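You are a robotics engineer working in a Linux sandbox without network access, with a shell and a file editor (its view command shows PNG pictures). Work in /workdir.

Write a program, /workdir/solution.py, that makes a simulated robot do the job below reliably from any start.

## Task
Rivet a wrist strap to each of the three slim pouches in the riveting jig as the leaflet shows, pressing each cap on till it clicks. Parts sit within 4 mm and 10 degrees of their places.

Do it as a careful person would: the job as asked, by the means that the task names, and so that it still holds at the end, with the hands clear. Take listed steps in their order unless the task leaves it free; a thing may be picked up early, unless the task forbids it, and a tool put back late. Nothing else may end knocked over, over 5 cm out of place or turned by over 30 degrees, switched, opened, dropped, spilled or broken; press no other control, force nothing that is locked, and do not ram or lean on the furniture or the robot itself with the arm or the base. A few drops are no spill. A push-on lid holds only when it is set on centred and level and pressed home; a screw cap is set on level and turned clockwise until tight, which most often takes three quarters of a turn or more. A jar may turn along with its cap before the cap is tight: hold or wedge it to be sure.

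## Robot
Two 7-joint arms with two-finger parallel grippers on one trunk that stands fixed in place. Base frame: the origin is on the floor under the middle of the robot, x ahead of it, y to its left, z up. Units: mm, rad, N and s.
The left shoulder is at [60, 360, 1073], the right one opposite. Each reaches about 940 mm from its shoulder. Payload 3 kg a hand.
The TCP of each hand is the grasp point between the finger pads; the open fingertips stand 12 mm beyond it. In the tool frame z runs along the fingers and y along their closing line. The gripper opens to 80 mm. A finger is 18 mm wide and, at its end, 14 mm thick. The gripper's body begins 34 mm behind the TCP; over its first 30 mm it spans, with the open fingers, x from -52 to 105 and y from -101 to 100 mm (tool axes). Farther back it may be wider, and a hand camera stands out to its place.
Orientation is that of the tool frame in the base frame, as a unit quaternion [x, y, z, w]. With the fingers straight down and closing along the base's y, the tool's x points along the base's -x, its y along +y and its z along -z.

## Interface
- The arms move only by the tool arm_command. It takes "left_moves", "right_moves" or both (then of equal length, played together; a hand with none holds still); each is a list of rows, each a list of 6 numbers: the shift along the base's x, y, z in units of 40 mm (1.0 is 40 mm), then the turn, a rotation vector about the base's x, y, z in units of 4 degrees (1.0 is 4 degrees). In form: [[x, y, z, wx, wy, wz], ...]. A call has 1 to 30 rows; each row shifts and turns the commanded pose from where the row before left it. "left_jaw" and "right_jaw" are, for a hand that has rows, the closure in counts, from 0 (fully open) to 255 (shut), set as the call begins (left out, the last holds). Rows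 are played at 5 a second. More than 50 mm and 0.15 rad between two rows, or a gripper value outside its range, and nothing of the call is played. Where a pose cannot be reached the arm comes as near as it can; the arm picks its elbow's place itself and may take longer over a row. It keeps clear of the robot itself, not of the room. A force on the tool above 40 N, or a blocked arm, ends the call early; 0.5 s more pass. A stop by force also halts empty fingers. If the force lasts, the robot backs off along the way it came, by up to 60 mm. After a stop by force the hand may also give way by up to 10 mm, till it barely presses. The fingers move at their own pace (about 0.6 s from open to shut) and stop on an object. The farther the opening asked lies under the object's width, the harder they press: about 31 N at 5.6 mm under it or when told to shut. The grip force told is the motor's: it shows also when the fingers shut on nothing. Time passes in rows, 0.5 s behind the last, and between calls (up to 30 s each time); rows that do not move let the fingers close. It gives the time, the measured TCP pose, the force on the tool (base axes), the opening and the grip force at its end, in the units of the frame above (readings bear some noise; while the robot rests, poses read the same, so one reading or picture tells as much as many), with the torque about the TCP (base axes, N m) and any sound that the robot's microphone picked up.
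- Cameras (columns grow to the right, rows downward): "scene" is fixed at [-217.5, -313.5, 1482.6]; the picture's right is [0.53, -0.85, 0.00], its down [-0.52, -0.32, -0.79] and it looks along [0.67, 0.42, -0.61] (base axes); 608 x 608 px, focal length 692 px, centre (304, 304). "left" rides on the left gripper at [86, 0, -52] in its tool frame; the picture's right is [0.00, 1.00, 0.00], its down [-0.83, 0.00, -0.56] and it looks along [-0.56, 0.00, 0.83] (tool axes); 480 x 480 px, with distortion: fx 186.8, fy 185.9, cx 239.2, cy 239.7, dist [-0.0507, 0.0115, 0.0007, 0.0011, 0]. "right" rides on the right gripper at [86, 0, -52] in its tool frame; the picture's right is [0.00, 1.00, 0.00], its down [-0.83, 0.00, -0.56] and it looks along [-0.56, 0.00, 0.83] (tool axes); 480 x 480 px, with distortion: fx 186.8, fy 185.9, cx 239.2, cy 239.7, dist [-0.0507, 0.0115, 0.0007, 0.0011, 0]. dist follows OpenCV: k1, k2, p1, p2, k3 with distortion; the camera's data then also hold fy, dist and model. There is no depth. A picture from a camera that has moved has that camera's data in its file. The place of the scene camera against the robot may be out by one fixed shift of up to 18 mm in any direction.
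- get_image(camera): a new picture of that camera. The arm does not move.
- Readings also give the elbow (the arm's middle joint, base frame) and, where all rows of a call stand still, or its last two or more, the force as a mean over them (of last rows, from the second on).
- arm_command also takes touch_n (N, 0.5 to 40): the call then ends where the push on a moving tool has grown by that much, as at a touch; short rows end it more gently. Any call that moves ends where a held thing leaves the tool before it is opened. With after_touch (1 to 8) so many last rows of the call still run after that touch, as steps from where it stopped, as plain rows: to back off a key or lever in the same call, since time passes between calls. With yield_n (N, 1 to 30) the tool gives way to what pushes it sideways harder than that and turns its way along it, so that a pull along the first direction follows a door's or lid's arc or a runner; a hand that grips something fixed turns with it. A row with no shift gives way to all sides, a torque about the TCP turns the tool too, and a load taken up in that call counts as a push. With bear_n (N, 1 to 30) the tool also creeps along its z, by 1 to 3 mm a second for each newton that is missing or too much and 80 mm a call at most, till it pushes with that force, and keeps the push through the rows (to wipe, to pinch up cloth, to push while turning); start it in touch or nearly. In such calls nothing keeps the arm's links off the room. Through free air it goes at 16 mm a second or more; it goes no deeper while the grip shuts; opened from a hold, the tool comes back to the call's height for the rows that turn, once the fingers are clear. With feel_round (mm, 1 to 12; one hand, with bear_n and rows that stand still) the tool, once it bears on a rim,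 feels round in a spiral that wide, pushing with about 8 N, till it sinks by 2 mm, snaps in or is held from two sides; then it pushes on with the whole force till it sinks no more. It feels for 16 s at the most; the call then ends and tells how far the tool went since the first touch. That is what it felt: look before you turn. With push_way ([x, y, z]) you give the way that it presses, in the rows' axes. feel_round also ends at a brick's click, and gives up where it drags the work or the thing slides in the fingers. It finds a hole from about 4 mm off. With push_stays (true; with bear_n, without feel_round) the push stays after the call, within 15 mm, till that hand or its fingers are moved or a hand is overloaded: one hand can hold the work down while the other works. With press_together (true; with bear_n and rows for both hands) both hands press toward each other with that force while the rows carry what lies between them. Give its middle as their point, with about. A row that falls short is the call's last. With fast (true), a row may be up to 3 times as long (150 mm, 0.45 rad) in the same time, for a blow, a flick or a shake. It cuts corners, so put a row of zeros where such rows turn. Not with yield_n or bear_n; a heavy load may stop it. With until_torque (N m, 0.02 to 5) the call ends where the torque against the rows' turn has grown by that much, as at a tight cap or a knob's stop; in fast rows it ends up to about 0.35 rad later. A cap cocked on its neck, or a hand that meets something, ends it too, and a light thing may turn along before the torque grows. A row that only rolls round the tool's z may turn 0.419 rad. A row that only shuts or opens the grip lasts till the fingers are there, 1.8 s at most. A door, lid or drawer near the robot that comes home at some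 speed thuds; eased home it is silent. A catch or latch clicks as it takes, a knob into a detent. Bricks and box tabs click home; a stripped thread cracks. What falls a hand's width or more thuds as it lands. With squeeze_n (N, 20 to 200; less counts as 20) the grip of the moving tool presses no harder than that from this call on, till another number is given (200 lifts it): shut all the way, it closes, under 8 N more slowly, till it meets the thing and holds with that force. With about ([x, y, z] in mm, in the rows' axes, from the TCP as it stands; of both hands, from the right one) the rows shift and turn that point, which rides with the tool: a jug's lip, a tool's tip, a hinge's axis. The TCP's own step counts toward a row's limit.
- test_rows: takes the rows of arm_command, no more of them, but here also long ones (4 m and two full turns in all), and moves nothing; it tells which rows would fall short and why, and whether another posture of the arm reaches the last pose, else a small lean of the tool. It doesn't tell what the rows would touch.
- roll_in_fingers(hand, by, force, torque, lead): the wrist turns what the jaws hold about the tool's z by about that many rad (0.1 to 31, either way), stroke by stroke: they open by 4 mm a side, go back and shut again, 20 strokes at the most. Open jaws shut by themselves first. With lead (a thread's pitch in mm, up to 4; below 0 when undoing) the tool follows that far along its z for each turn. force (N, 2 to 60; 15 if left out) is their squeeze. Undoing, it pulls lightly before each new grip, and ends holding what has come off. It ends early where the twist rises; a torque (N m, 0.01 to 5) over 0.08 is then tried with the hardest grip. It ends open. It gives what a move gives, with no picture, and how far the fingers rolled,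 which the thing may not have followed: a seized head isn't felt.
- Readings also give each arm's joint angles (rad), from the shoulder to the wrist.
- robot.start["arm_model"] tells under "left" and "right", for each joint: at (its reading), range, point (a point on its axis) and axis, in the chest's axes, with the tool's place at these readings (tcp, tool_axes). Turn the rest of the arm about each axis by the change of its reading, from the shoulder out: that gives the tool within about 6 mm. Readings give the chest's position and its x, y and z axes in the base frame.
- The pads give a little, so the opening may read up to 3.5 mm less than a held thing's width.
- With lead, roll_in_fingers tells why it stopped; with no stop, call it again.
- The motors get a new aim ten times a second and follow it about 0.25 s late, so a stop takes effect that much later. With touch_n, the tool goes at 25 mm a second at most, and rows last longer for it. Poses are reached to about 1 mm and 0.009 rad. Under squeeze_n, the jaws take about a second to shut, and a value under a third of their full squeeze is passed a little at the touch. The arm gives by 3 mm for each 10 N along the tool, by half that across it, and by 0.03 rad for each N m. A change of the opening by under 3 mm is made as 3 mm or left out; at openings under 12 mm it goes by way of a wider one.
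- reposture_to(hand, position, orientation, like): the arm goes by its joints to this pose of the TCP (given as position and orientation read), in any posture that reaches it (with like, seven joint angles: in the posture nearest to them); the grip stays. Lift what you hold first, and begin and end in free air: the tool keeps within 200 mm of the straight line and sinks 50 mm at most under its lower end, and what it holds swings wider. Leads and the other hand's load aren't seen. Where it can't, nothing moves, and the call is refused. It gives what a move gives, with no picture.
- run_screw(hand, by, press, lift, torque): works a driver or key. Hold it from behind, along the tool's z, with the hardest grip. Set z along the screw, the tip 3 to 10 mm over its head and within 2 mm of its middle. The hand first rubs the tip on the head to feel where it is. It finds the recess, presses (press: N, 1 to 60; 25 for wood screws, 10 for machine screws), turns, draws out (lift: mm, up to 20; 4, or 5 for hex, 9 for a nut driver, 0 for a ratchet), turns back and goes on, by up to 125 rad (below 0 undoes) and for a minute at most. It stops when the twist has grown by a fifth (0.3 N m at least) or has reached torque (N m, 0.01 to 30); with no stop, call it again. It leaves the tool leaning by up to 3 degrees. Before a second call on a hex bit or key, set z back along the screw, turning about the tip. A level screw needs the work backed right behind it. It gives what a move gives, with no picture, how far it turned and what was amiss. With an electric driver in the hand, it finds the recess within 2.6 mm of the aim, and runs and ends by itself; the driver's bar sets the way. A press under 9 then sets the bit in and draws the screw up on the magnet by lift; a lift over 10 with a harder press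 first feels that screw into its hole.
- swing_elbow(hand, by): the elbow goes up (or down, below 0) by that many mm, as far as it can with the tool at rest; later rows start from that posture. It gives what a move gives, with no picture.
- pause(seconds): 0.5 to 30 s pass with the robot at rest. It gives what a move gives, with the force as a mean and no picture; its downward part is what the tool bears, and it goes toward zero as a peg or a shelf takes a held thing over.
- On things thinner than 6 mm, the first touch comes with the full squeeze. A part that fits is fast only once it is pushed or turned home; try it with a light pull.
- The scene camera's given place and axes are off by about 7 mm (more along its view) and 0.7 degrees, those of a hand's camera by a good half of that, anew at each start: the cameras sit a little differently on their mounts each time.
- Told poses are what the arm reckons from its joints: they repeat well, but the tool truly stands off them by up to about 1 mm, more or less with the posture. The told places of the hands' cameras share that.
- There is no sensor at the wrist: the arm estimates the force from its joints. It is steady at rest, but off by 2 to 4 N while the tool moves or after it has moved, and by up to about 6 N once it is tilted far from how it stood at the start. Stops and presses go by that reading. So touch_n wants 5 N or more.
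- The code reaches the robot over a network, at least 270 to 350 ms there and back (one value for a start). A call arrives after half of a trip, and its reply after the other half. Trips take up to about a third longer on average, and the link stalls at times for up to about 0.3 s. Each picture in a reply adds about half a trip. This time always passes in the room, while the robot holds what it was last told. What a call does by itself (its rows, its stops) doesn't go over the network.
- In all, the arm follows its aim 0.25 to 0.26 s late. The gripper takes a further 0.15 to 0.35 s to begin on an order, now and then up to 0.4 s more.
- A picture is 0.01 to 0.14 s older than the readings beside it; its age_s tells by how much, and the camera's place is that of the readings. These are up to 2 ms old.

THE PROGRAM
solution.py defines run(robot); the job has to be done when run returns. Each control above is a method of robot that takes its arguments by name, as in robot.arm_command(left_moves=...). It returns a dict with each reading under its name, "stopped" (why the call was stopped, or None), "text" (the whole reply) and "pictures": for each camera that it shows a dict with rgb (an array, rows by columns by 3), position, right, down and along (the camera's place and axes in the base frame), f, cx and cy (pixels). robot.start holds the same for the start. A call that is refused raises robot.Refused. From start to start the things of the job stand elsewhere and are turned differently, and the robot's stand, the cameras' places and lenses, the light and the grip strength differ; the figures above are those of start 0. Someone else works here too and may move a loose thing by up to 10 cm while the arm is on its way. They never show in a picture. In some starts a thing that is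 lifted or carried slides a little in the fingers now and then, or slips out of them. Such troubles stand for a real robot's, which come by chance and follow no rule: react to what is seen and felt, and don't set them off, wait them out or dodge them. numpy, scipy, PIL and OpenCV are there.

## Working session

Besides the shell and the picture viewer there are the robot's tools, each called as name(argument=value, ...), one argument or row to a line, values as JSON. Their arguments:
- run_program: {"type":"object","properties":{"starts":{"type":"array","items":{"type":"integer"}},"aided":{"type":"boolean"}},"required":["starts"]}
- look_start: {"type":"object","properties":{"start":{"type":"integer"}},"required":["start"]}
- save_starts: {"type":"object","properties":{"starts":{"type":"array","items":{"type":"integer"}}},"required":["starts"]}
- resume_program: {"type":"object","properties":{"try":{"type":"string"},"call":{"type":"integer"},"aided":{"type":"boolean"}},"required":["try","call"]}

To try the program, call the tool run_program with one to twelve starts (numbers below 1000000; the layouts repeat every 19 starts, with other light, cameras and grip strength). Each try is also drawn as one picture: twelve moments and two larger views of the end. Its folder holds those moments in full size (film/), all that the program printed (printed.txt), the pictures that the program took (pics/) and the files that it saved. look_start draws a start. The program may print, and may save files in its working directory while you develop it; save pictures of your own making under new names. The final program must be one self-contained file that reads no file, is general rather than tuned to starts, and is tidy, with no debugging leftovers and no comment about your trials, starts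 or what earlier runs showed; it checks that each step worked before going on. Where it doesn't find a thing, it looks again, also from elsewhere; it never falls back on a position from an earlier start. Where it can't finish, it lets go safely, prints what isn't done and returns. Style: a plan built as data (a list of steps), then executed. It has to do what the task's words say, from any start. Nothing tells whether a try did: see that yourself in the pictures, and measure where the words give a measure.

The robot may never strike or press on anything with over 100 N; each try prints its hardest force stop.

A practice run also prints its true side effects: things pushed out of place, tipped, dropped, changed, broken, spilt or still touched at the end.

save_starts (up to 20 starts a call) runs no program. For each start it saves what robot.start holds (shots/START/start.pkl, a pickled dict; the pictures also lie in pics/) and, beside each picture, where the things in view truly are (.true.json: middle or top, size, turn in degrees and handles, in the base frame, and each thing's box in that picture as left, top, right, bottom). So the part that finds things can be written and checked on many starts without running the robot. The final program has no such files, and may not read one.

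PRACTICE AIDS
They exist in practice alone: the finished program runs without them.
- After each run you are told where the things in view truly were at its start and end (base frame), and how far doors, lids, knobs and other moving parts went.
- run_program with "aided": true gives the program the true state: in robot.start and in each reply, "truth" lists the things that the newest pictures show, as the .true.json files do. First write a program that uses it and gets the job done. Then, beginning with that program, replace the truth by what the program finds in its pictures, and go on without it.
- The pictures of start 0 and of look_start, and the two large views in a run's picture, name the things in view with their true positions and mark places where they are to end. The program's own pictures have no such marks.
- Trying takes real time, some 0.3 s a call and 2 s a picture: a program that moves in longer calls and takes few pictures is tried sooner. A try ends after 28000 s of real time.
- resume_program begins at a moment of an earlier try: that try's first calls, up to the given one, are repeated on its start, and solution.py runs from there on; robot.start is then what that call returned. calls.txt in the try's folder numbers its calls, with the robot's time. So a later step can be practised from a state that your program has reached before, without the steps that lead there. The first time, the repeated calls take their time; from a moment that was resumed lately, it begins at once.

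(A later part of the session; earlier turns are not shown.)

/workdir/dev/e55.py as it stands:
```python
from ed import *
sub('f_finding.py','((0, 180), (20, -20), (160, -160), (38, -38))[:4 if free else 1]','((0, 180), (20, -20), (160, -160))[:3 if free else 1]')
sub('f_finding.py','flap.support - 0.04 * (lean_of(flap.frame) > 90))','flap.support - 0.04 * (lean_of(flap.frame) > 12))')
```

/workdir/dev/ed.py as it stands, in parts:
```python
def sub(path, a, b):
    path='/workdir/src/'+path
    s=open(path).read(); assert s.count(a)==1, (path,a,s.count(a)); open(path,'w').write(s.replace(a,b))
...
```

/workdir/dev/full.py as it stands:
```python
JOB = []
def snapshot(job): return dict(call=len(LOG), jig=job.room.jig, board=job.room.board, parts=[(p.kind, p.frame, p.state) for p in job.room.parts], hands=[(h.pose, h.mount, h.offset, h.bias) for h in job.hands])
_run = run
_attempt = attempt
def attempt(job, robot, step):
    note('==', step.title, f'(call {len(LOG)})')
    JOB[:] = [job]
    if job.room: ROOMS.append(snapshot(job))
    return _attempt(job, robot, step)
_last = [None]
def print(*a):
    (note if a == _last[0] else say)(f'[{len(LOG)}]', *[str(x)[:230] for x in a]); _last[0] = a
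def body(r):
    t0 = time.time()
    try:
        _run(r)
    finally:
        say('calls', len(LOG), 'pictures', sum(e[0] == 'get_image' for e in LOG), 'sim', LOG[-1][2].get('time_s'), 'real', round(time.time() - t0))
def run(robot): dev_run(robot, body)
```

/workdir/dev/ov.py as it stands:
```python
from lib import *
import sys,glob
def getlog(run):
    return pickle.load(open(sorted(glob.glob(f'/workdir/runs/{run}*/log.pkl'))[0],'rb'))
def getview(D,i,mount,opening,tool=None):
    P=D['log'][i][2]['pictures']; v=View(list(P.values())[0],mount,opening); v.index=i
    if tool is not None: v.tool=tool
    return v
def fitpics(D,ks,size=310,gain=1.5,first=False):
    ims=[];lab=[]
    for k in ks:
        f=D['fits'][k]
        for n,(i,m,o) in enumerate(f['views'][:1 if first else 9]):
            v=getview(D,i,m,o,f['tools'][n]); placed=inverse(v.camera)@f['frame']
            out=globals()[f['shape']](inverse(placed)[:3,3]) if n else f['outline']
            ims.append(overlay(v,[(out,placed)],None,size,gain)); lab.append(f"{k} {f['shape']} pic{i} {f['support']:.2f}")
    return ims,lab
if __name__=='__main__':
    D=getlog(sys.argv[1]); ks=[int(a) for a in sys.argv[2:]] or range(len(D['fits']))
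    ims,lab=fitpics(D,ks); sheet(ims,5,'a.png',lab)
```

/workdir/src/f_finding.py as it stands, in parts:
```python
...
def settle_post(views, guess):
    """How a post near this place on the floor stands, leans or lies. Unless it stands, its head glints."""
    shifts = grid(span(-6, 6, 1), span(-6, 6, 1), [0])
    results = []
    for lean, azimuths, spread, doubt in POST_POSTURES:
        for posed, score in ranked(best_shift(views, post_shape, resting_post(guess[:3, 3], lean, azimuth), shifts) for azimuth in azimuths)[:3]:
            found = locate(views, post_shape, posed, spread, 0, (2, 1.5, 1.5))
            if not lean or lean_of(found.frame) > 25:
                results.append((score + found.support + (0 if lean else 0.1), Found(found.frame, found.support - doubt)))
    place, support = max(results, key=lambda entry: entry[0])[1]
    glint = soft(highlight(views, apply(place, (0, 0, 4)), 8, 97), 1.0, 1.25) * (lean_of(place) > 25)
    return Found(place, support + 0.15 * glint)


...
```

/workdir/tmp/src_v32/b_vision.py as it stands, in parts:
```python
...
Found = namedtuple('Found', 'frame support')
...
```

```bash
cd /workdir && cat dev/t109.py && cat src/h_job.py
```

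```text
from ov import *
data=pickle.load(open('/workdir/tmp/postset.pkl','rb'))
def views_of(d):
    vs=[]
    for P,m,o,t in d['pics']:
        v=View(list(P.values())[0],m,o); v.tool=t; vs.append(v)
    return vs
def white(view,place,radii=(1,2,3,4,5,6,7,8),q=97):
    disc=apply(inverse(view.camera),place)+np.vstack([circle((0,0,0),r,ANY,int(6*r))[:,:3] for r in radii])
    return np.percentile(sample(view.smooth,view.pixels(disc)[None]).min(-1),q)/np.median(view.smooth[view.hidden==0,1])
if __name__=='__main__':
    rows=[]
    for d in data:
        vs=views_of(d); f=settle_post(vs,level(*d['guess']))
        mid=apply(f.frame,(0,0,4))
        t=d['truth']; cls='none' if t is None else 'up' if t['tilt']<15 else 'lying' if t['tilt']>70 else 'lean'
        err=np.linalg.norm(apply(f.frame,(0,0,7.5))-t['centre']) if t else -1
        rel=apply(inverse(d['room']['jig']),mid)
        rows.append((cls,d['run'].split('/')[0],d['call'],len(vs),round(f.support,2),round(lean_of(f.frame)),round(err,1),np.round([white(v,mid) for v in vs],2),rel.round()))
    pickle.dump(rows,open('/workdir/tmp/postrows.pkl','wb'))
    for r in sorted(rows,key=lambda r:(r[0],r[4])):
        if r[0]=='none' and r[4]<0.42 or r[0]!='none' and r[4]>0.6 and r[6]<2 and (r[5]>70)==(r[0]=='lying'): continue
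        print(*r)


# ---------------------------------------------------------------- the work

PARKED = (330.0, 560.0, 1000.0)
OVERVIEWS = ((380, 165), (380, 400), (380, -80))
CALIBRATION_VIEWS = (((-85, 0, 200), 0, 0), ((-60, 30, 120), -30, 15), ((-110, -30, 110), 30, 0))
LEFT_VIEWS = ((-110, 260, 280), (-110, 460, 280))
RIGHT_VIEWS = ((-190, -60, 170), (-180, -240, 170), (-180, -410, 170), (0, -410, 170), (0, -260, 170))
BOARD_VIEWS = ((-140, 70, 200), (-140, -70, 200), (-20, 0, 200))
LIKELY = 0.4
SWEEPS = 3
FIRM = 6.5
PROBES = np.array([turn(0, 0, 137.5 * k) @ (0.5 * math.sqrt(k), 0, 0) for k in range(10)])
GLINT_SHIFT = np.array([0.4, 0.2])

Fitting = namedtuple('Fitting', 'seat lookout swoop shape spread doubt least edge snug stride rounds rise seen play')
Fitting.__doc__ = """How a part goes into the jig, where its `seat` is this high over the table. It is held at
`lookout` from there, which it comes down to from `swoop` higher, and measured by its `shape`, with this `spread`,
this `doubt` of its height and at `least` this support. Off centre it lands on an `edge` this high over the seat;
within `snug` it is in. `stride` scales the probes, of which there are so many `rounds`. The open fingers
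`rise`; then it must be `seen` with this support within `play` of its place."""
FITTINGS = {
    'post': Fitting(CUP_FLOOR, (0, 0, 23), 0, lambda eye, opening: head_shape(eye), FLAT, 1.0, 0.3,
                    2.5, 1.5, 1.6, 3, 25, 0.35, 1.5),
    'pouch': Fitting(PLATE[2], (17, 0, 29), 0, gripped_flap_shape, (2, 1, 0.7, FIXED, 1, 1.5), 0.01, 0.55,
                     12.5, 3.0, 1.0, 1, 30, 0.35, 2.5),
    'tab': Fitting(PLATE[2] + FLAP_TOP, (0, -20, 22), 18, lambda eye, opening: tab_shape(eye), (1, 1, FIXED, FIXED, 4, 2), 0.4, 0.35,
                   8.7, 2.5, 1.0, 3, 25, 0.2, 2.5),
    'cap': Fitting(CAP_RESTING, (4, 0, 18), 0, lambda eye, opening: gripped_cap_shape(eye), FLAT, 0.5, 0.5,
                   2.8, 1.2, 1.0, 3, 16, 0.6, 2.0),
}


def in_place(name, found, place):
    square = name in ('post', 'cap') or abs(yaw_of(inverse(place) @ found)) < 6
    return square and lean_of(found) < 8 and apart(found[:3, 3], place[:3, 3]) < FITTINGS[name].play


def around(name):
    """Places of the camera, from a spot on the table, for seeing a part that lies near it."""
    return np.array([(x, y, 260 if name == 'pouch' else 170) for x, y in ((-110, 60), (-110, -60), (-10, -60), (-10, 60))], float)


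def parked(hand):
    return np.array([PARKED[0], PARKED[1] * hand.side, PARKED[2], 0, 0])


class Job:
    """The steps of the plan and what they share. `done` holds the results of the steps so far."""

    def __init__(self, robot):
        self.left, self.right = self.hands = Hand(robot, 'left'), Hand(robot, 'right')
        self.active, self.room = None, None
        self.done, self.clicks_before = {}, {}
        self.lost, self.unsure, self.fallen, self.sweeps = [], [], set(), Counter()

    @property
    def clicks(self):
        return self.left.clicks + self.right.clicks

    # ------------------------------------------------------------ moving

    def park(self, hand):
        goal = parked(hand)
        if self.room:
            self.follow(hand, self.room.route(hand, goal, hand.opening, hand.load, hand.part))
        else:
            x, y, z, yaw, tilt = hand.pose
            hand.go((min(x, 380), y, max(z, PARKED[2]), yaw, tilt), goal)
        self.active = None

    def follow(self, hand, way, opening=None):
        """Go along a way; slowly, and minding any touch, where it runs close to the leaflet or the wall."""
        for goal in way:
            poses = np.linspace(hand.pose, goal, 2 + int(apart(hand.pose, goal) / 20))
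            gaps = self.room.gaps(hand, poses, hand.opening, hand.load, only_tall=True)
            for tight, run in itertools.groupby(zip(np.minimum(gaps[:-1], gaps[1:]) < 16, poses[1:]), lambda piece: piece[0]):
                options = {'step': 5, 'touch_n': 10} if tight else {'step': 20 if hand.part else 45}
                hand.go(list(run)[-1][1], opening=opening, **options)

    def travel(self, hand, goal, opening=None):
        """Go to a pose, with the other hand out of the way. An arm that has wound itself up is unwound."""
        if self.active not in (None, hand):
            self.park(self.active)
        for last in (False, True):
            if hand.twisted:
                self.park(hand)
                hand.untwist()
            self.active = hand
            try:
                return self.follow(hand, self.room.route(hand, goal, max(hand.opening, opening or 0), hand.load, hand.part), opening)
            except Trouble:
                if last or hand.dropped or not hand.twisted:
                    raise

    def hands_for(self, place):
        """Both hands, the handier one first."""
        return sorted(self.hands, key=lambda hand: apart(hand.shoulder, place) - 120 * (hand is self.active))

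    def able(self, station):
        """The hands that can work at a station."""
        return [hand for hand in self.hands if reach_margin(hand, np.r_[apply(self.room.anvil(station), (70, 0, 0)), 0, 0]) > 25]

    # ------------------------------------------------------------ looking

    def find_jig(self):
        for hand in self.hands:
            self.park(hand)
        for x, y in OVERVIEWS:
            self.left.go((x, y, PARKED[2], 0, 0))
            view = self.left.look()
            view.mount = NOMINAL_MOUNT @ nudge(locate_fingers(view).x)
            for found in spot_jig(view):
                self.room, self.active = Room(found.frame), self.left
                return
        raise Trouble('the jig is not in sight')

    def calibrate_camera(self, name):
        """The left hand also fixes the jig's place; the right one is then made to agree with it."""
        hand, views = getattr(self, name), []
        for (x, y, z), yaw, tilt in CALIBRATION_VIEWS:
            pose = camera_pose(apply(self.room.jig, (x, y * hand.side - 70 * (hand is self.right), z)), yaw * hand.side, tilt)
            pose[:2] += unit(hand.shoulder[:2] - pose[:2]) * max(0, 10 - reach_margin(hand, pose))
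            views += self.glance(hand, pose, OPEN)
        if len(views) < 2:
            raise Trouble(f'the {name} camera does not get near the jig')
        found = calibrate(hand, views, self.room.jig)
        note('calibrated', name, found.frame[:3, 3], found.support)
        if found.support < 0.45:
            raise Trouble(f'the {name} camera does not make out the jig')
        if hand is self.left:
            self.room.jig = found.frame
        else:
            shift = self.room.jig[:3, 3] - found.frame[:3, 3]
            hand.offset, hand.bias = hand.offset + shift, hand.bias + shift

    def glance(self, hand, pose, opening):
        """A list with the picture from a pose; it is empty if the hand does not get there."""
        try:
            self.travel(hand, pose, opening)
        except Trouble as trouble:
            note('glance', trouble)
            return []
        return [hand.look()]

    def look_over(self, places):
        """Pictures from above these places, or from as near to them as a hand gets."""
        views = []
        for place in places:
            for back, hand in itertools.product((0, 40, 80, 120, 160), self.hands_for(place)):
                pose = camera_pose(place - (back, 0, 0), 0)
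                if self.room.allows(hand, pose, OPEN, tall=25):
                    views += self.glance(hand, pose, OPEN)
                    break
        return views

    def look_closely(self, place, height, backs, count):
        """Up to so many pictures of a place, each from another side."""
        for hand in self.hands_for(place):
            poses, rays = [], []
            for back, yaw in itertools.product(backs, (0, 45, -45, 90, -90, 20, -20)):
                ray = turn(0, 0, yaw) @ (-back, 0, height)
                pose = camera_pose(place + ray, yaw)
                if len(poses) < count and all(unit(ray) @ other < 0.9 for other in rays) \
                        and not behind_leaflet(place + ray, place, self.room.jig) and self.room.allows(hand, pose, 30, low=8):
                    poses.append(pose)
                    rays.append(unit(ray))
            if poses:
                break
        return [view for pose in poses for view in self.glance(hand, pose, 30)]

    def examine(self, name, guess, views=(), least=None):
        """The frame of a part whose mark is near a guess, or None if there is none. Where the given
        pictures leave a doubt, closer ones are taken."""
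        def settle(these):
            starts = self.room.floors_near(guess) if name == 'post' and len(these) > 1 else [guess]
            return ranked(kind.settle(these, start) for start in starts)[0] if these else Found(guess, 0)

        kind, views = KINDS[name], best_views(views, guess[:3, 3], 3)
        if len(views) > 1 and name == 'post':
            found = settle(views)
            if found.support > 0.6 and lean_of(found.frame) < 1:
                return found.frame
        closer = self.look_closely(guess[:3, 3], kind.height, kind.backs, kind.views)
        found = settle(closer + views[:2] * (len(closer) == 1))
        note('examined', name, guess[:3, 3], '->', found.frame[:3, 3], round(yaw_of(found.frame)), round(lean_of(found.frame)), found.support)
        return found.frame if found.support >= (least or kind.least) else None

    def missing(self, name):
        return max(0, len(ANVIL_YS) - sum(part.kind == name and not part.doubted for part in self.room.parts))

    def gather(self, name, views):
        """Examine what looks like a part of this kind in the pictures, till none is missing."""
        def is_new(mark):
            return all(apart(mark, footprint(part)[:3, 3]) > 11 for part in self.room.parts if part.kind == name)

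        for guess, _ in KINDS[name].spot(views, self.room)[:self.missing(name) + 6]:
            place = self.examine(name, guess, views) if self.missing(name) and is_new(guess[:3, 3]) else None
            if place is not None and is_new(apply(place, KINDS[name].mark)):
                self.room.parts.append(Part(name, place))
                lay(self.room, self.room.parts[-1], place)

    def find_pouches(self):
        self.gather('pouch', self.look_over(apply(self.room.jig, LEFT_VIEWS)))

    def find_small_parts(self):
        room = self.room
        views = self.look_over(apply(room.jig, RIGHT_VIEWS))
        room.board = locate_board(views, room.jig)
        if room.board is None:
            raise Trouble('the board is not in sight')
        for y in BOARD_ROWS:
            room.parts += [Part('tab', room.board @ level(TAB_X, y, TAB_Z)), Part('cap', room.board @ level(CAP_X, y, CAP_Z))]
        self.gather('post', views)

    def follow_board(self):
        """Find the board anew. If it has moved, so has all that lies on it; tells whether it has."""
        room = self.room
        board = locate_board(self.look_over(room.board[:3, 3] + np.array(BOARD_VIEWS)), room.jig)
        note('board', board is not None and (board - room.board)[:3, 3])
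        if board is None or apart(board[:3, 3], room.board[:3, 3]) < 3 and abs(yaw_of(board) - yaw_of(room.board)) < 2:
            return False
        for part in filter(room.on_board, room.parts):
            part.frame = board @ inverse(room.board) @ part.frame
        room.board = board
        return True

    def scan(self, name, places):
        """Look for a missing part from these places. A pouch may first have to be pushed over."""
        views = self.look_over(places)
        self.gather(name, views)
        for place, _ in spot_standing(views, self.room)[:1] if name == 'pouch' and self.missing(name) else ():
            choice = choose_sweep(self.room, self.hands_for(place[:3, 3]), place)
            note('sweep', place[:3, 3], yaw_of(place), choice and choice[1:])
            if choice:
                hand, start, end = choice
                self.travel(hand, raised(start, 30), 0)
                hand.move(start, end, raised(end, 30), step=5, touch_n=8)
                self.gather(name, self.look_over(place[:3, 3] + around(name)))

    def search(self, name, last=None):
        """Look for a part that is missing: round where it last was, then all over the table."""
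        if self.missing(name) and last is not None:
            self.scan(name, np.r_[last[:2], self.room.table] + around(name))
        if self.missing(name) and self.sweeps[name] < SWEEPS:
            self.sweeps[name] += 1
            self.scan(name, apply(self.room.jig, [(x, y, around(name)[0, 2]) for y in span(560, -400, -160) for x in (-180, 0)]))

    def lose(self, part):
        self.room.parts.remove(part)
        self.lost.append(part)

    def find_again(self, part, least=None):
        """Take a closer look at where a part should be. Tells whether it is there."""
        place = self.examine(part.kind, footprint(part), least=least)
        if place is None:
            self.lose(part)
        else:
            lay(self.room, part, place)
        return place is not None

    # ------------------------------------------------------------ handling

    def pick(self, part, hand, grip):
        """Look at the part once more from above the grip, then take it and lift it."""
        room, kind, before = self.room, KINDS[part.kind], part.frame
        hover = room.way_out(hand, grip.pose, grip.opening, (), part)[-1]
        self.travel(hand, hover, grip.opening)
        upright = lean_of(part.frame) < 10
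        found = locate([hand.look()], kind.shape, part.frame, kind.spread if upright else (0.7, 0.7, 0.7, FIXED, FIXED, FIXED), 4 * upright)
        if found.support >= LIKELY:
            part.frame = found.frame
        elif room.on_board(part) and self.follow_board():
            raise Trouble('the board has been moved')
        elif self.find_again(part) and apart(part.position, before[:3, 3]) < 3 and part.frame[:3, 2] @ before[:3, 2] > 0.97:
            part.frame = frame(part.position, before[:3, :3]) if part.kind in ('post', 'cap') else part.frame
            self.travel(hand, hover, grip.opening)
        else:
            raise Trouble(f'a {part.kind} was no longer where it had been')
        change = part.frame @ inverse(before)
        pose = np.r_[apply(change, grip.pose[:3])[:2], grip.pose[2], grip.pose[3] + yaw_of(change), grip.pose[4]]
        way = room.way_out(hand, pose, grip.opening, (), part)
        part.spent.append((hand, pose))
        part.doubted = len(part.spent) > 1
        if not way:
            raise Trouble(f'no room round the {part.kind}')
        hand.move(*way[::-1], step=5, touch_n=8)
        if hand.short_of(pose) > 2.5:
            raise Trouble(f'the fingers met something beside the {part.kind}')
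        if not pose[4] and pose[2] - FINGERTIP < room.floor(pose[:3], part) + 1.5:
            hand.move(raised(pose, -3), step=1, touch_n=5)
        hand.set_jaws(0 if part.kind == 'post' else grip.width - FIRM, 4)
        if abs(hand.opening - grip.width) > 2 + 0.03 * grip.width and not (grip.grade and max(2, grip.width - 4.5) < hand.opening < grip.width + 10):
            hand.set_jaws(grip.opening)
            self.follow(hand, way[1:])
            self.find_again(part)
            raise Trouble(f'the fingers did not get the {part.kind}')
        hand.take(part, grip, kind.centre)
        part.spent, part.doubted = [], False
        self.follow(hand, (room.way_out(hand, hand.pose, hand.opening, hand.load, part) or way)[1:])

    def release(self, hand, place, rise=25):
        """Open the fingers and draw them up from the part, which should now lie at this place."""
        part = hand.give_up()
        part.frame = place
        hand.set_jaws(hand.grip.opening + 2)
        hand.go(withdrawn(hand.pose, rise), step=8)
        return part

    def set_down(self, hand, able):
        """Put what the hand holds on a free spot and see how it came to lie. What falls over is looked for anew."""
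        pose, rest = choose_rest(self.room, hand, self.hands_for(hand.pose), able)
        hand.part.spent.append((hand, pose))
        self.travel(hand, raised(pose, 25))
        hand.move(raised(pose, -6), step=1.5, touch_n=6)
        part = self.release(hand, rest)
        if is_flipping(pose):
            self.lose(part)
        else:
            self.find_again(part)

    def slide(self, part, hand, pose, shift):
        """Press on a part with the shut fingers and draw it along."""
        part.spent.append((hand, pose))
        self.travel(hand, raised(pose, 10), 0)
        hand.set_jaws(0)
        hand.move(raised(pose, -8), step=1.5, touch_n=5)
        hand.move(hand.pose + shift, step=3, bear_n=7)
        hand.go(raised(hand.pose, 20), step=8)
        part.frame = frame(shift[:3]) @ part.frame
        self.find_again(part)

    def loose(self, name, station, doubted=False):
        """The loose parts of a kind, the nearest to a station first; if some lie on the jig, only these."""
        parts = [part for part in self.room.parts if (part.kind, part.state, part.doubted) == (name, 'loose', doubted)]
        in_the_way = [part for part in parts if (np.abs(apply(inverse(self.room.jig), part.position)[:2]) < PLATE[:2]).all()]
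        return sorted(in_the_way or parts, key=lambda part: apart(part.position, self.room.anvil(station)[:3, 3]))

    def choose(self, parts, station):
        """The part that is easiest to get for a station, with its hand and grip; else None."""
        for limit, part in itertools.product((5, 15, math.inf), parts):
            choice = choose_grip(self.room, part, self.hands_for(part.position), self.able(station), limit, part.spent)
            if choice:
                return (part, *choice)
        return None

    def make_room(self, part, station):
        """Slide a part that cannot be taken where it lies, or else doubt it. The board would slide along with it."""
        slides = part.kind != 'post' and len(part.spent) < 3 and not self.room.on_board(part)
        choice = slides and choose_slide(self.room, part, self.hands_for(part.position), self.able(station))
        note('slide', part.kind, part.position, choice and choice[1:])
        if choice:
            self.slide(part, *choice)
        else:
            part.doubted = True

    def fetch(self, name, station):
        """Get a part of this kind into a hand, gripped as the jig needs it."""
        for _ in range(8):
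            self.recover()
            if not self.loose(name, station):
                self.search(name)
            parts = self.loose(name, station)
            choice = self.choose(parts or self.loose(name, station, True), station)
            if choice:
                part, hand, grip = choice
                note('grip', name, part.position, hand.name, grip)
                self.pick(part, hand, grip)
                if grip.grade == 0:
                    return hand
                self.set_down(hand, self.able(station))
            elif parts:
                self.make_room(parts[0], station)
            else:
                break
        raise Trouble(f'no {name} can be got at')

    def undo(self, name, station):
        """Note that a part has to be fitted anew."""
        part = self.done.pop((name, station))
        part.state = 'loose'
        self.unsure.append(part)

    def recover(self):
        """Clear up after trouble: put down what is still in the fingers and look for what is gone."""
        for hand in self.hands:
            if hand.dropped:
                self.fallen.add(hand.part.kind)
                self.lose(hand.give_up())
            elif hand.part:
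                self.set_down(hand, self.hands)
        while self.unsure:
            self.find_again(self.unsure.pop())
        while self.lost:
            part = self.lost.pop()
            self.search(part.kind, footprint(part)[:3, 3])

    # ------------------------------------------------------------ assembling

    def over(self, hand, place):
        """The pose that brings the held part's origin to a place, square to the jig."""
        twist = wrap(yaw_of(hand.tool @ hand.held) - hand.pose[3]) if hand.part.kind in ('pouch', 'tab') else 0
        return pose_at(place, hand.held[:3, 3], yaw_of(self.room.jig) - twist)

    def remeasure(self, hand, view, fitting, height_known):
        """Find in a picture how the part sits in the fingers. The picture gives only the line on
        which it lies; unless its height is known, take the point nearest to where it was thought to be."""
        guess = view.tool @ hand.held
        found = locate([view], lambda eye: fitting.shape(eye, view.opening), guess, fitting.spread, 3)
        if found.support < fitting.least:
            raise Trouble(f'the {hand.part.kind} does not sit in the fingers as it should')
        ray = found.frame[:3, 3] - view.camera[:3, 3]
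        weighted = ray / np.square((0.5, 0.5, 0.01 if height_known else fitting.doubt))
        found.frame[:3, 3] -= ray * (weighted @ (found.frame - guess)[:3, 3]) / (weighted @ ray)
        hand.held = inverse(view.tool) @ found.frame

    def height_over(self, hand, place):
        """How far the held part, where the fingers have it, is above this height."""
        height = hand.pose[2] - inverse(hand.held)[2, 3] - place[2]
        note('height', hand.part.kind, round(height, 1), 'off', apply(hand.tool, hand.held[:3, 3])[:2] - place[:2], hand.name)
        return height

    def thread(self, hand, seat, fitting):
        """Lower the held part to its seat; where it lands on an edge, try again close by. Tells whether
        it came down. If not, the touches have shown how high it sits in the fingers."""
        edge, heights = fitting.edge, []
        hand.go(self.over(hand, seat + (0, 0, edge + 8)), step=8)
        for probe in PROBES * fitting.stride:
            hand.go(self.over(hand, seat + probe + (0, 0, max([edge, *heights]) + 3)), step=2)
            hand.move(self.over(hand, seat + probe - (0, 0, 3)), step=1.2, touch_n=5)
            height = self.height_over(hand, seat)
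            if fitting.snug <= height < edge - 4:
                hand.move(raised(hand.pose, -edge / 2), step=1, touch_n=7)
                height = self.height_over(hand, seat)
            if height < fitting.snug:
                return True
            heights.append(height)
            hand.go(raised(hand.pose, max(edge, *heights) + 3 - height), step=5)
        hand.go(raised(hand.pose, 8), step=5)
        hand.held[2, 3] += (np.median(heights) - edge) * (fitting.rounds > 1)
        return False

    def confirm(self, part, place):
        """Take a closer look at a part that should lie at this place in the jig."""
        part.state = 'loose'
        if not (self.find_again(part, FITTINGS[part.kind].seen) and in_place(part.kind, part.frame, place)):
            raise Trouble(f'the {part.kind} does not lie in its place')
        part.state = 'fitted'
        return part

    def leave(self, hand, place, fitting):
        """Let go of the held part and make sure that it lies in its place."""
        part = self.release(hand, place, fitting.rise)
        found = locate([hand.look()], KINDS[part.kind].shape, place, KINDS[part.kind].spread)
        part.state = 'fitted'
        return part if found.support >= fitting.seen and in_place(part.kind, found.frame, place) else self.confirm(part, place)

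    def sight(self, view, name, station):
        """Where in a picture a station takes this part: the anvil's cup, or else the post."""
        anvil = self.room.anvil(station)
        if name == 'post':
            return locate([view], anvil_shape, anvil, FLAT, 3).frame[:2, 3]
        post = self.done['post', station].frame
        if name != 'pouch':
            low = PLATE[2] + FLAP_TOP + TAB_THICK * (name == 'cap') - CUP_FLOOR
            found = locate([view], lambda eye: stem_shape(eye, low), post, (0.6, 0.6, FIXED, FIXED, FIXED, FIXED), 0, (2.5, 1.5, 1.5))
        elif cup_is_empty(view, anvil):
            self.undo('post', station)
            raise Trouble('the post is no longer in its anvil')
        else:
            found = locate([view], post_shape, post, FLAT)
        return found.frame[:2, 3] + GLINT_SHIFT

    def fit_part(self, name, station):
        """Fetch a part, measure it in the fingers and against the station, lower it there and leave it.
        A pouch that has fallen may have knocked another one off its post."""
        if name == 'tab' and 'pouch' in self.fallen:
            pouch = self.done.pop(('pouch', station))
            self.done['pouch', station] = self.confirm(pouch, pouch.frame)
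        hand, fitting = self.fetch(name, station), FITTINGS[name]
        seat = np.r_[self.room.anvil(station)[:2, 3], self.room.table + fitting.seat]
        self.clicks_before[station] = self.clicks
        for count in range(fitting.rounds):
            self.travel(hand, self.over(hand, seat + fitting.lookout + (0, 0, fitting.swoop)))
            if fitting.swoop:
                hand.go(self.over(hand, seat + fitting.lookout), step=10)
            view = hand.look()
            seat[:2] = self.sight(view, name, station)
            self.remeasure(hand, view, fitting, count > 0)
            if self.thread(hand, seat, fitting):
                return self.leave(hand, level(*seat, yaw_of(self.room.jig)), fitting)
        raise Trouble(f'the {name} does not go into its place')

    def press_cap(self, station):
        cap = self.done['cap', station]
        hand = [hand for hand in self.hands_for(cap.position) if hand in self.able(station)][0]
        top = pose_at(cap.position + (0, 0, CAP_TOP), (0, 0, FINGERTIP), yaw_of(self.room.jig))
        self.travel(hand, raised(top, 7), 0)
        hand.set_jaws(0)
        hand.move(raised(top, -4), step=1, touch_n=5)
        note('press touch', hand.pose[2] - self.room.table)
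        pushed = 0.0
        while self.clicks == self.clicks_before[station] and pushed < 24 and hand.reading('force')[2] < 32:
            hand.send([(0, 0, -1.5 / 40, 0, 0, 0), STILL])
            pushed += 1.5
        note('pressed', self.clicks - self.clicks_before[station], pushed, hand.reading('force'))
        hand.send([(0, 0, (pushed + 16) / 160, 0, 0, 0)] * 4)
        if self.clicks == self.clicks_before[station]:
            self.undo('cap', station)
            raise Trouble('the cap did not click')

    def clear_hands(self):
        if self.active:
            self.park(self.active)
```

```bash
cd /workdir && cat src/y_plan.py src/d_hand.py
```

```text
# ---------------------------------------------------------------- the plan

Step = namedtuple('Step', 'key title action arguments needs')
Step.__doc__ = """`key` names the step's result; `needs` is the key of an earlier step."""
STATIONS = {2: 'left', 1: 'middle', 0: 'right'}
TRIES = 6


def fit_step(name, station, title, needs):
    return Step((name, station), title.format(STATIONS[station]), Job.fit_part, (name, station), needs)


PLAN = [
    Step('jig', 'find the jig', Job.find_jig, (), None),
    Step('left camera', 'calibrate the left camera', Job.calibrate_camera, ('left',), 'jig'),
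    Step('pouches', 'find the pouches', Job.find_pouches, (), 'left camera'),
    Step('right camera', 'calibrate the right camera', Job.calibrate_camera, ('right',), 'pouches'),
    Step('small parts', 'find the posts, tabs and caps', Job.find_small_parts, (), 'right camera'),
    *[fit_step('post', n, 'set a post into the {} anvil', 'small parts') for n in STATIONS],
    *[fit_step('pouch', n, 'lay a pouch over the {} post', ('post', n)) for n in STATIONS],
    *[fit_step('tab', n, 'lay a strap tab over the {} post', ('pouch', n)) for n in STATIONS],
    *[step for n in STATIONS for step in (
        fit_step('cap', n, 'set a cap on the {} post', ('tab', n)),
        Step(('rivet', n), f'press the {STATIONS[n]} cap till it clicks', Job.press_cap, (n,), ('cap', n)))],
    Step('clear', 'clear the hands', Job.clear_hands, (), None),
]


def next_step(job, failures):
    """The first step that can be done now. One that has failed three times waits for the others."""
    ready = [step for step in PLAN if step.key not in job.done and failures[step.key] < TRIES and step.needs in (None, *job.done)]
    return min(ready, key=lambda step: failures[step.key] // 3, default=None)


def attempt(job, robot, step):
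    """Do a step; tells whether it worked."""
    job.done.pop('clear', None)
    try:
        job.recover()
        job.done[step.key] = step.action(job, *step.arguments)
    except (Trouble, robot.Refused, ValueError, cv2.error) as trouble:
        print(f'{step.title}: {trouble}')
    return step.key in job.done


def run(robot):
    job, failures = Job(robot), Counter()
    while step := next_step(job, failures):
        failures[step.key] += not attempt(job, robot, step)
    for hand in job.hands:
        hand.let_go()
    undone = [step.title for step in PLAN if step.key not in job.done]
    print('Not done: ' + '; '.join(undone) if undone else 'All three straps are riveted.')


# ---------------------------------------------------------------- the hands

class Trouble(Exception):
    """A step did not go as planned and has to be tried anew."""


OPEN = 80.0
STILL = np.zeros(6)
EASY_POSTURE = [-0.64, -0.6, 0.0, 2.8, 0.0, 0.9, -0.64]


class Hand:
    """One arm with its gripper and camera. Poses are (x, y, z, yaw, tilt). `offset` makes the two
    arms agree on places; `held` is the frame, in the tool's, of the `part` in the fingers."""

    def __init__(self, robot, name):
        self.robot, self.name = robot, name
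        self.side = 1 if name == 'left' else -1
        self.shoulder = np.array([60.0, 360.0 * self.side, 1073.0])
        self.mount = NOMINAL_MOUNT
        self.offset, self.bias = np.zeros(3), np.zeros(3)
        self.part, self.grip, self.held = None, None, None
        self.reply, self.clicks = robot.start, 0
        self.angles = np.zeros(2)
        self.adopt_orientation()
        self.setback = self.told_setback(robot.start['pictures'][name])

    def told_setback(self, picture):
        """By how much the told camera is off its drawn place along its view, beyond the arm's own error."""
        along = apply(inverse(self.tool @ NOMINAL_MOUNT), picture['position'])[2]
        return along if abs(along) > 1.5 else 0.0

    def reading(self, what):
        return np.array(self.reply[f'{self.name}_{what}'], float)

    @property
    def tool(self):
        return frame(self.reading('position') + self.bias, Rotation.from_quat(self.reading('orientation')).as_matrix())

    @property
    def pose(self):
        return np.r_[self.tool[:3, 3], self.angles]

    @property
    def opening(self):
        return float(self.reading('gripper_width'))

    @property
    def load(self):
        return placed(self.held, SOLIDS[self.part.kind]) if self.part else []

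    @property
    def dropped(self):
        return self.part is not None and self.opening < max(self.grip.width - 4, self.grip.width / 2)

    @property
    def twisted(self):
        """Whether the upper arm has rolled so far that its joints may run into their ends."""
        return abs(self.reading('joint angles')[2]) > 1.3

    def short_of(self, pose):
        return np.linalg.norm(self.pose[:3] - pose[:3])

    def untwist(self):
        here = {what: self.reading(what).tolist() for what in ('position', 'orientation')}
        self.reply = self.robot.reposture_to(hand=self.name, like=EASY_POSTURE, **here)
        self.adopt_orientation()

    def adopt_orientation(self):
        """Take the measured orientation for the commanded one, as the robot does after a stop."""
        self.aim = self.tool[:3, :3]
        yaw = heading(self.aim[:, 1]) - 90
        upright = turn(0, 0, -yaw) @ self.aim
        self.angles = np.array([self.angles[0] + wrap(yaw - self.angles[0]), -math.degrees(math.asin(upright[0, 2]))])

    def send(self, rows, opening=None, **options):
        options[f'{self.name}_moves'] = [[float(v) for v in row] for row in rows]
        if opening is not None:
            options[f'{self.name}_jaw'] = int(round(np.clip(255 * (1 - opening / OPEN), 0, 255)))
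        self.reply = self.robot.arm_command(**options)
        self.clicks += 'snap' in str(self.reply.get('heard'))
        return self.reply['stopped']

    def move(self, *poses, step=45.0, opening=None, **options):
        """Go through the poses in straight lines. Gives the reason if the robot stopped early."""
        here, axes, plan = self.pose, self.aim, []
        for pose in poses:
            change = np.array(pose, float) - here
            count = max(1, math.ceil(np.linalg.norm(change[:3]) / step), math.ceil(np.linalg.norm(change[3:]) / 7.5))
            for k in range(1, count + 1):
                between = here + change * k / count
                spin = Rotation.from_matrix(tool_frame(between)[:3, :3] @ axes.T).as_rotvec(degrees=True)
                spin = unit(spin) * min(np.linalg.norm(spin), 8.4)
                axes = turn(*spin) @ axes
                plan.append((np.r_[change[:3] / count / 40, spin / 4], between[3:], axes))
            here = here + change
        for first in range(0, len(plan), 30):
            chunk = plan[first:first + 30]
            stopped = self.send([row for row, _, _ in chunk], opening, **options)
            self.angles, self.aim = chunk[-1][1:]
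            if Rotation.from_matrix(self.aim.T @ self.tool[:3, :3]).magnitude() > 0.03:
                self.adopt_orientation()
            if self.part and stopped and 'left the tool' in stopped:
                self.send([STILL] * 3)
            if self.dropped:
                raise Trouble(f'the {self.part.kind} slipped out of the fingers')
            if stopped:
                return stopped
        return None

    def go(self, *poses, **options):
        """A move through free air."""
        stopped = self.move(*poses, **options)
        if not stopped and self.short_of(poses[-1]) > 3:
            stopped = self.send([STILL] * 3)
        if not stopped and 3 < self.short_of(poses[-1]) < 15:
            stopped = self.move(poses[-1], **options)
        if stopped or self.short_of(poses[-1]) > 4:
            raise Trouble(f'the {self.name} arm did not arrive ({stopped or "out of reach"})')

    def set_jaws(self, opening, rows=3):
        self.send([STILL] * rows, opening)

    def take(self, part, grip, centre):
        """Note that the fingers hold a part. In shutting they have drawn its centre between
        them, and have turned a lying post along their pads."""
        self.part, self.held, part.state = part, inverse(self.tool) @ part.frame, 'held'
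        self.grip = grip._replace(width=self.opening)
        if part.kind == 'post' and lean_of(part.frame) > 70:
            self.held = level(0, 0, 0, 90 - (heading(self.held[:3, 2]) + 90) % 180) @ self.held
        self.held[1, 3] -= apply(self.held, centre)[1]

    def give_up(self):
        """Note that the part is no longer held, and give it."""
        part, self.part = self.part, None
        part.frame, part.state, part.spent = self.tool @ self.held, 'loose', []
        return part

    def let_go(self):
        """As a last resort, lower what is still held till it rests, and leave it there."""
        if self.part:
            self.give_up()
            above = self.pose
            self.move(np.r_[above[:2], TABLE_ABOUT, above[3:]], step=4, touch_n=6)
            self.set_jaws(self.grip.opening)
            self.move(raised(above, 20), step=8, touch_n=10)

    def look(self):
        picture = self.robot.get_image(camera=self.name)['pictures'][self.name]
        view = View(picture, self.mount, self.opening)
        view.tool[:3, 3] += self.offset - self.setback * np.array(picture['along'])
        self.bias = view.tool[:3, 3] - self.reading('position')
        return view


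def raised(pose, by):
    return np.array(pose, float) + (0, 0, by, 0, 0)


def pose_at(place, point, yaw, tilt=0.0):
    """The pose that brings a point of the tool's frame to a place."""
    return np.r_[place - apply(tool_frame((0, 0, 0, yaw, tilt)), point), yaw, tilt]


def camera_pose(place, yaw, tilt=0.0):
    return pose_at(place, NOMINAL_MOUNT[:3, 3], yaw, tilt)


def calibrate(hand, views, jig):
    """Fit the camera's mount and the jig's place together. The fingers tie the camera to the
    tool; the jig, seen from several sides, gives the camera's true direction."""
    first = np.median([locate_fingers(view).x for view in views], axis=0)
    for view in views:
        view.mount = NOMINAL_MOUNT @ nudge(first)
    shifts = grid(span(-18, 18, 1), span(-18, 18, 1), [0])
    jig = ranked(best_shift(views, jig_shape, jig @ level(0, 0, 0, yaw), shifts) for yaw in span(-3, 3, 1))[0].frame
    sights = [Sight(view, jig_shape, lambda x, view=view: inverse(view.tool @ NOMINAL_MOUNT @ nudge(x)) @ jig @ level(*x[6:]))
              for view in views]
    sights += [Sight(view, lambda eye, view=view: finger_outline(view.opening),
                     lambda x: inverse(NOMINAL_MOUNT @ nudge(x)), False) for view in views]
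    result = fit(sights, (*first, 0, 0, 0, 0), (3, 3, 3, 1, 1, 1, 8, 8, 4, 3), (6, 4, 3, 2, 1.5, 1.5))
    hand.mount = NOMINAL_MOUNT @ nudge(result.x)
    return Found(jig @ level(*result.x[6:]), min(result.support))
```

```bash
cd /workdir && cat dev/ed.py && python - <<'E'
import sys; sys.path.insert(0,'dev')
from ed import *
sub('f_finding.py', "results.append((score + found.support + (0 if lean else 0.1), Found(found.frame, found.support - doubt)))", "results.append((score + found.support - 2 * doubt + (0 if lean else 0.1), Found(found.frame, found.support - doubt)))")
E
dev/mk.sh dev/full.py && cd dev && time python t109.py
```

```text
def sub(path, a, b):
    path='/workdir/src/'+path
    s=open(path).read(); assert s.count(a)==1, (path,a,s.count(a)); open(path,'w').write(s.replace(a,b))
def between(path, a, b, new):
    path='/workdir/src/'+path
    s=open(path).read(); i=s.index(a); j=s.index(b,i+1) if b else len(s); open(path,'w').write(s[:i]+new+s[j:])
2156 solution.py
lean 034_start4 92 3 0.55 0 0.9 [1.49 1.74 1.67] [-45.  -0.  21.]
lean 034_start4 104 3 0.6 0 0.9 [1.39 1.77 1.64] [-45.  -0.  21.]
lying 037_start131 191 3 0.56 109 3.5 [1.61 1.13 1.23] [ -97. -193.    5.]
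lying 037_start131 113 3 0.57 109 4.2 [1.45 1.41 1.2 ] [-100. -197.    5.]
none 037_start55 116 2 0.44 109 -1 [0.91 1.28] [105. 156.   5.]
none 037_start118 127 2 0.45 109 -1 [0.72 1.13] [102. 155.   6.]
none 037_start131 139 2 0.45 109 -1 [0.63 0.85] [102. 152.   5.]
none 037_start36 109 3 0.45 0 -1 [0.99 0.85 0.81] [-46. -95.  21.]
none 034_start5 153 2 0.46 0 -1 [0.41 0.38] [163. 361.  26.]
none 037_start93 125 3 0.46 0 -1 [0.9  0.7  0.71] [-46. -95.  21.]
none 032_start92 800 3 0.48 0 -1 [2.25 2.2  1.32] [ -48. -258.   13.]
none 032_start92 216 1 0.49 34 -1 [0.88] [108. -79.  17.]
none 034_start2 167 3 0.5 0 -1 [0.96 1.26 0.93] [ 75. 338.   4.]
up 034_start10 106 3 0.55 0 1.2 [0.87 0.86 0.92] [-149.   10.    4.]
up 032_start108 50 3 0.57 0 1.0 [1.03 1.02 1.02] [-170.  -19.    4.]
up 034_start10 52 3 0.58 0 1.6 [0.8  1.05 0.95] [-151. -392.    4.]
up 034_start2 222 3 0.59 0 1.4 [1.01 1.18 1.33] [-156.   11.    4.]
up 032_start86 68 1 0.65 0 13.3 [0.88] [ 156. -326.    4.]
up 032_start86 119 1 0.78 0 12.3 [1.] [ 154. -326.    4.]
real	1m55.914s
user	1m49.928s
sys	0m0.960s
```

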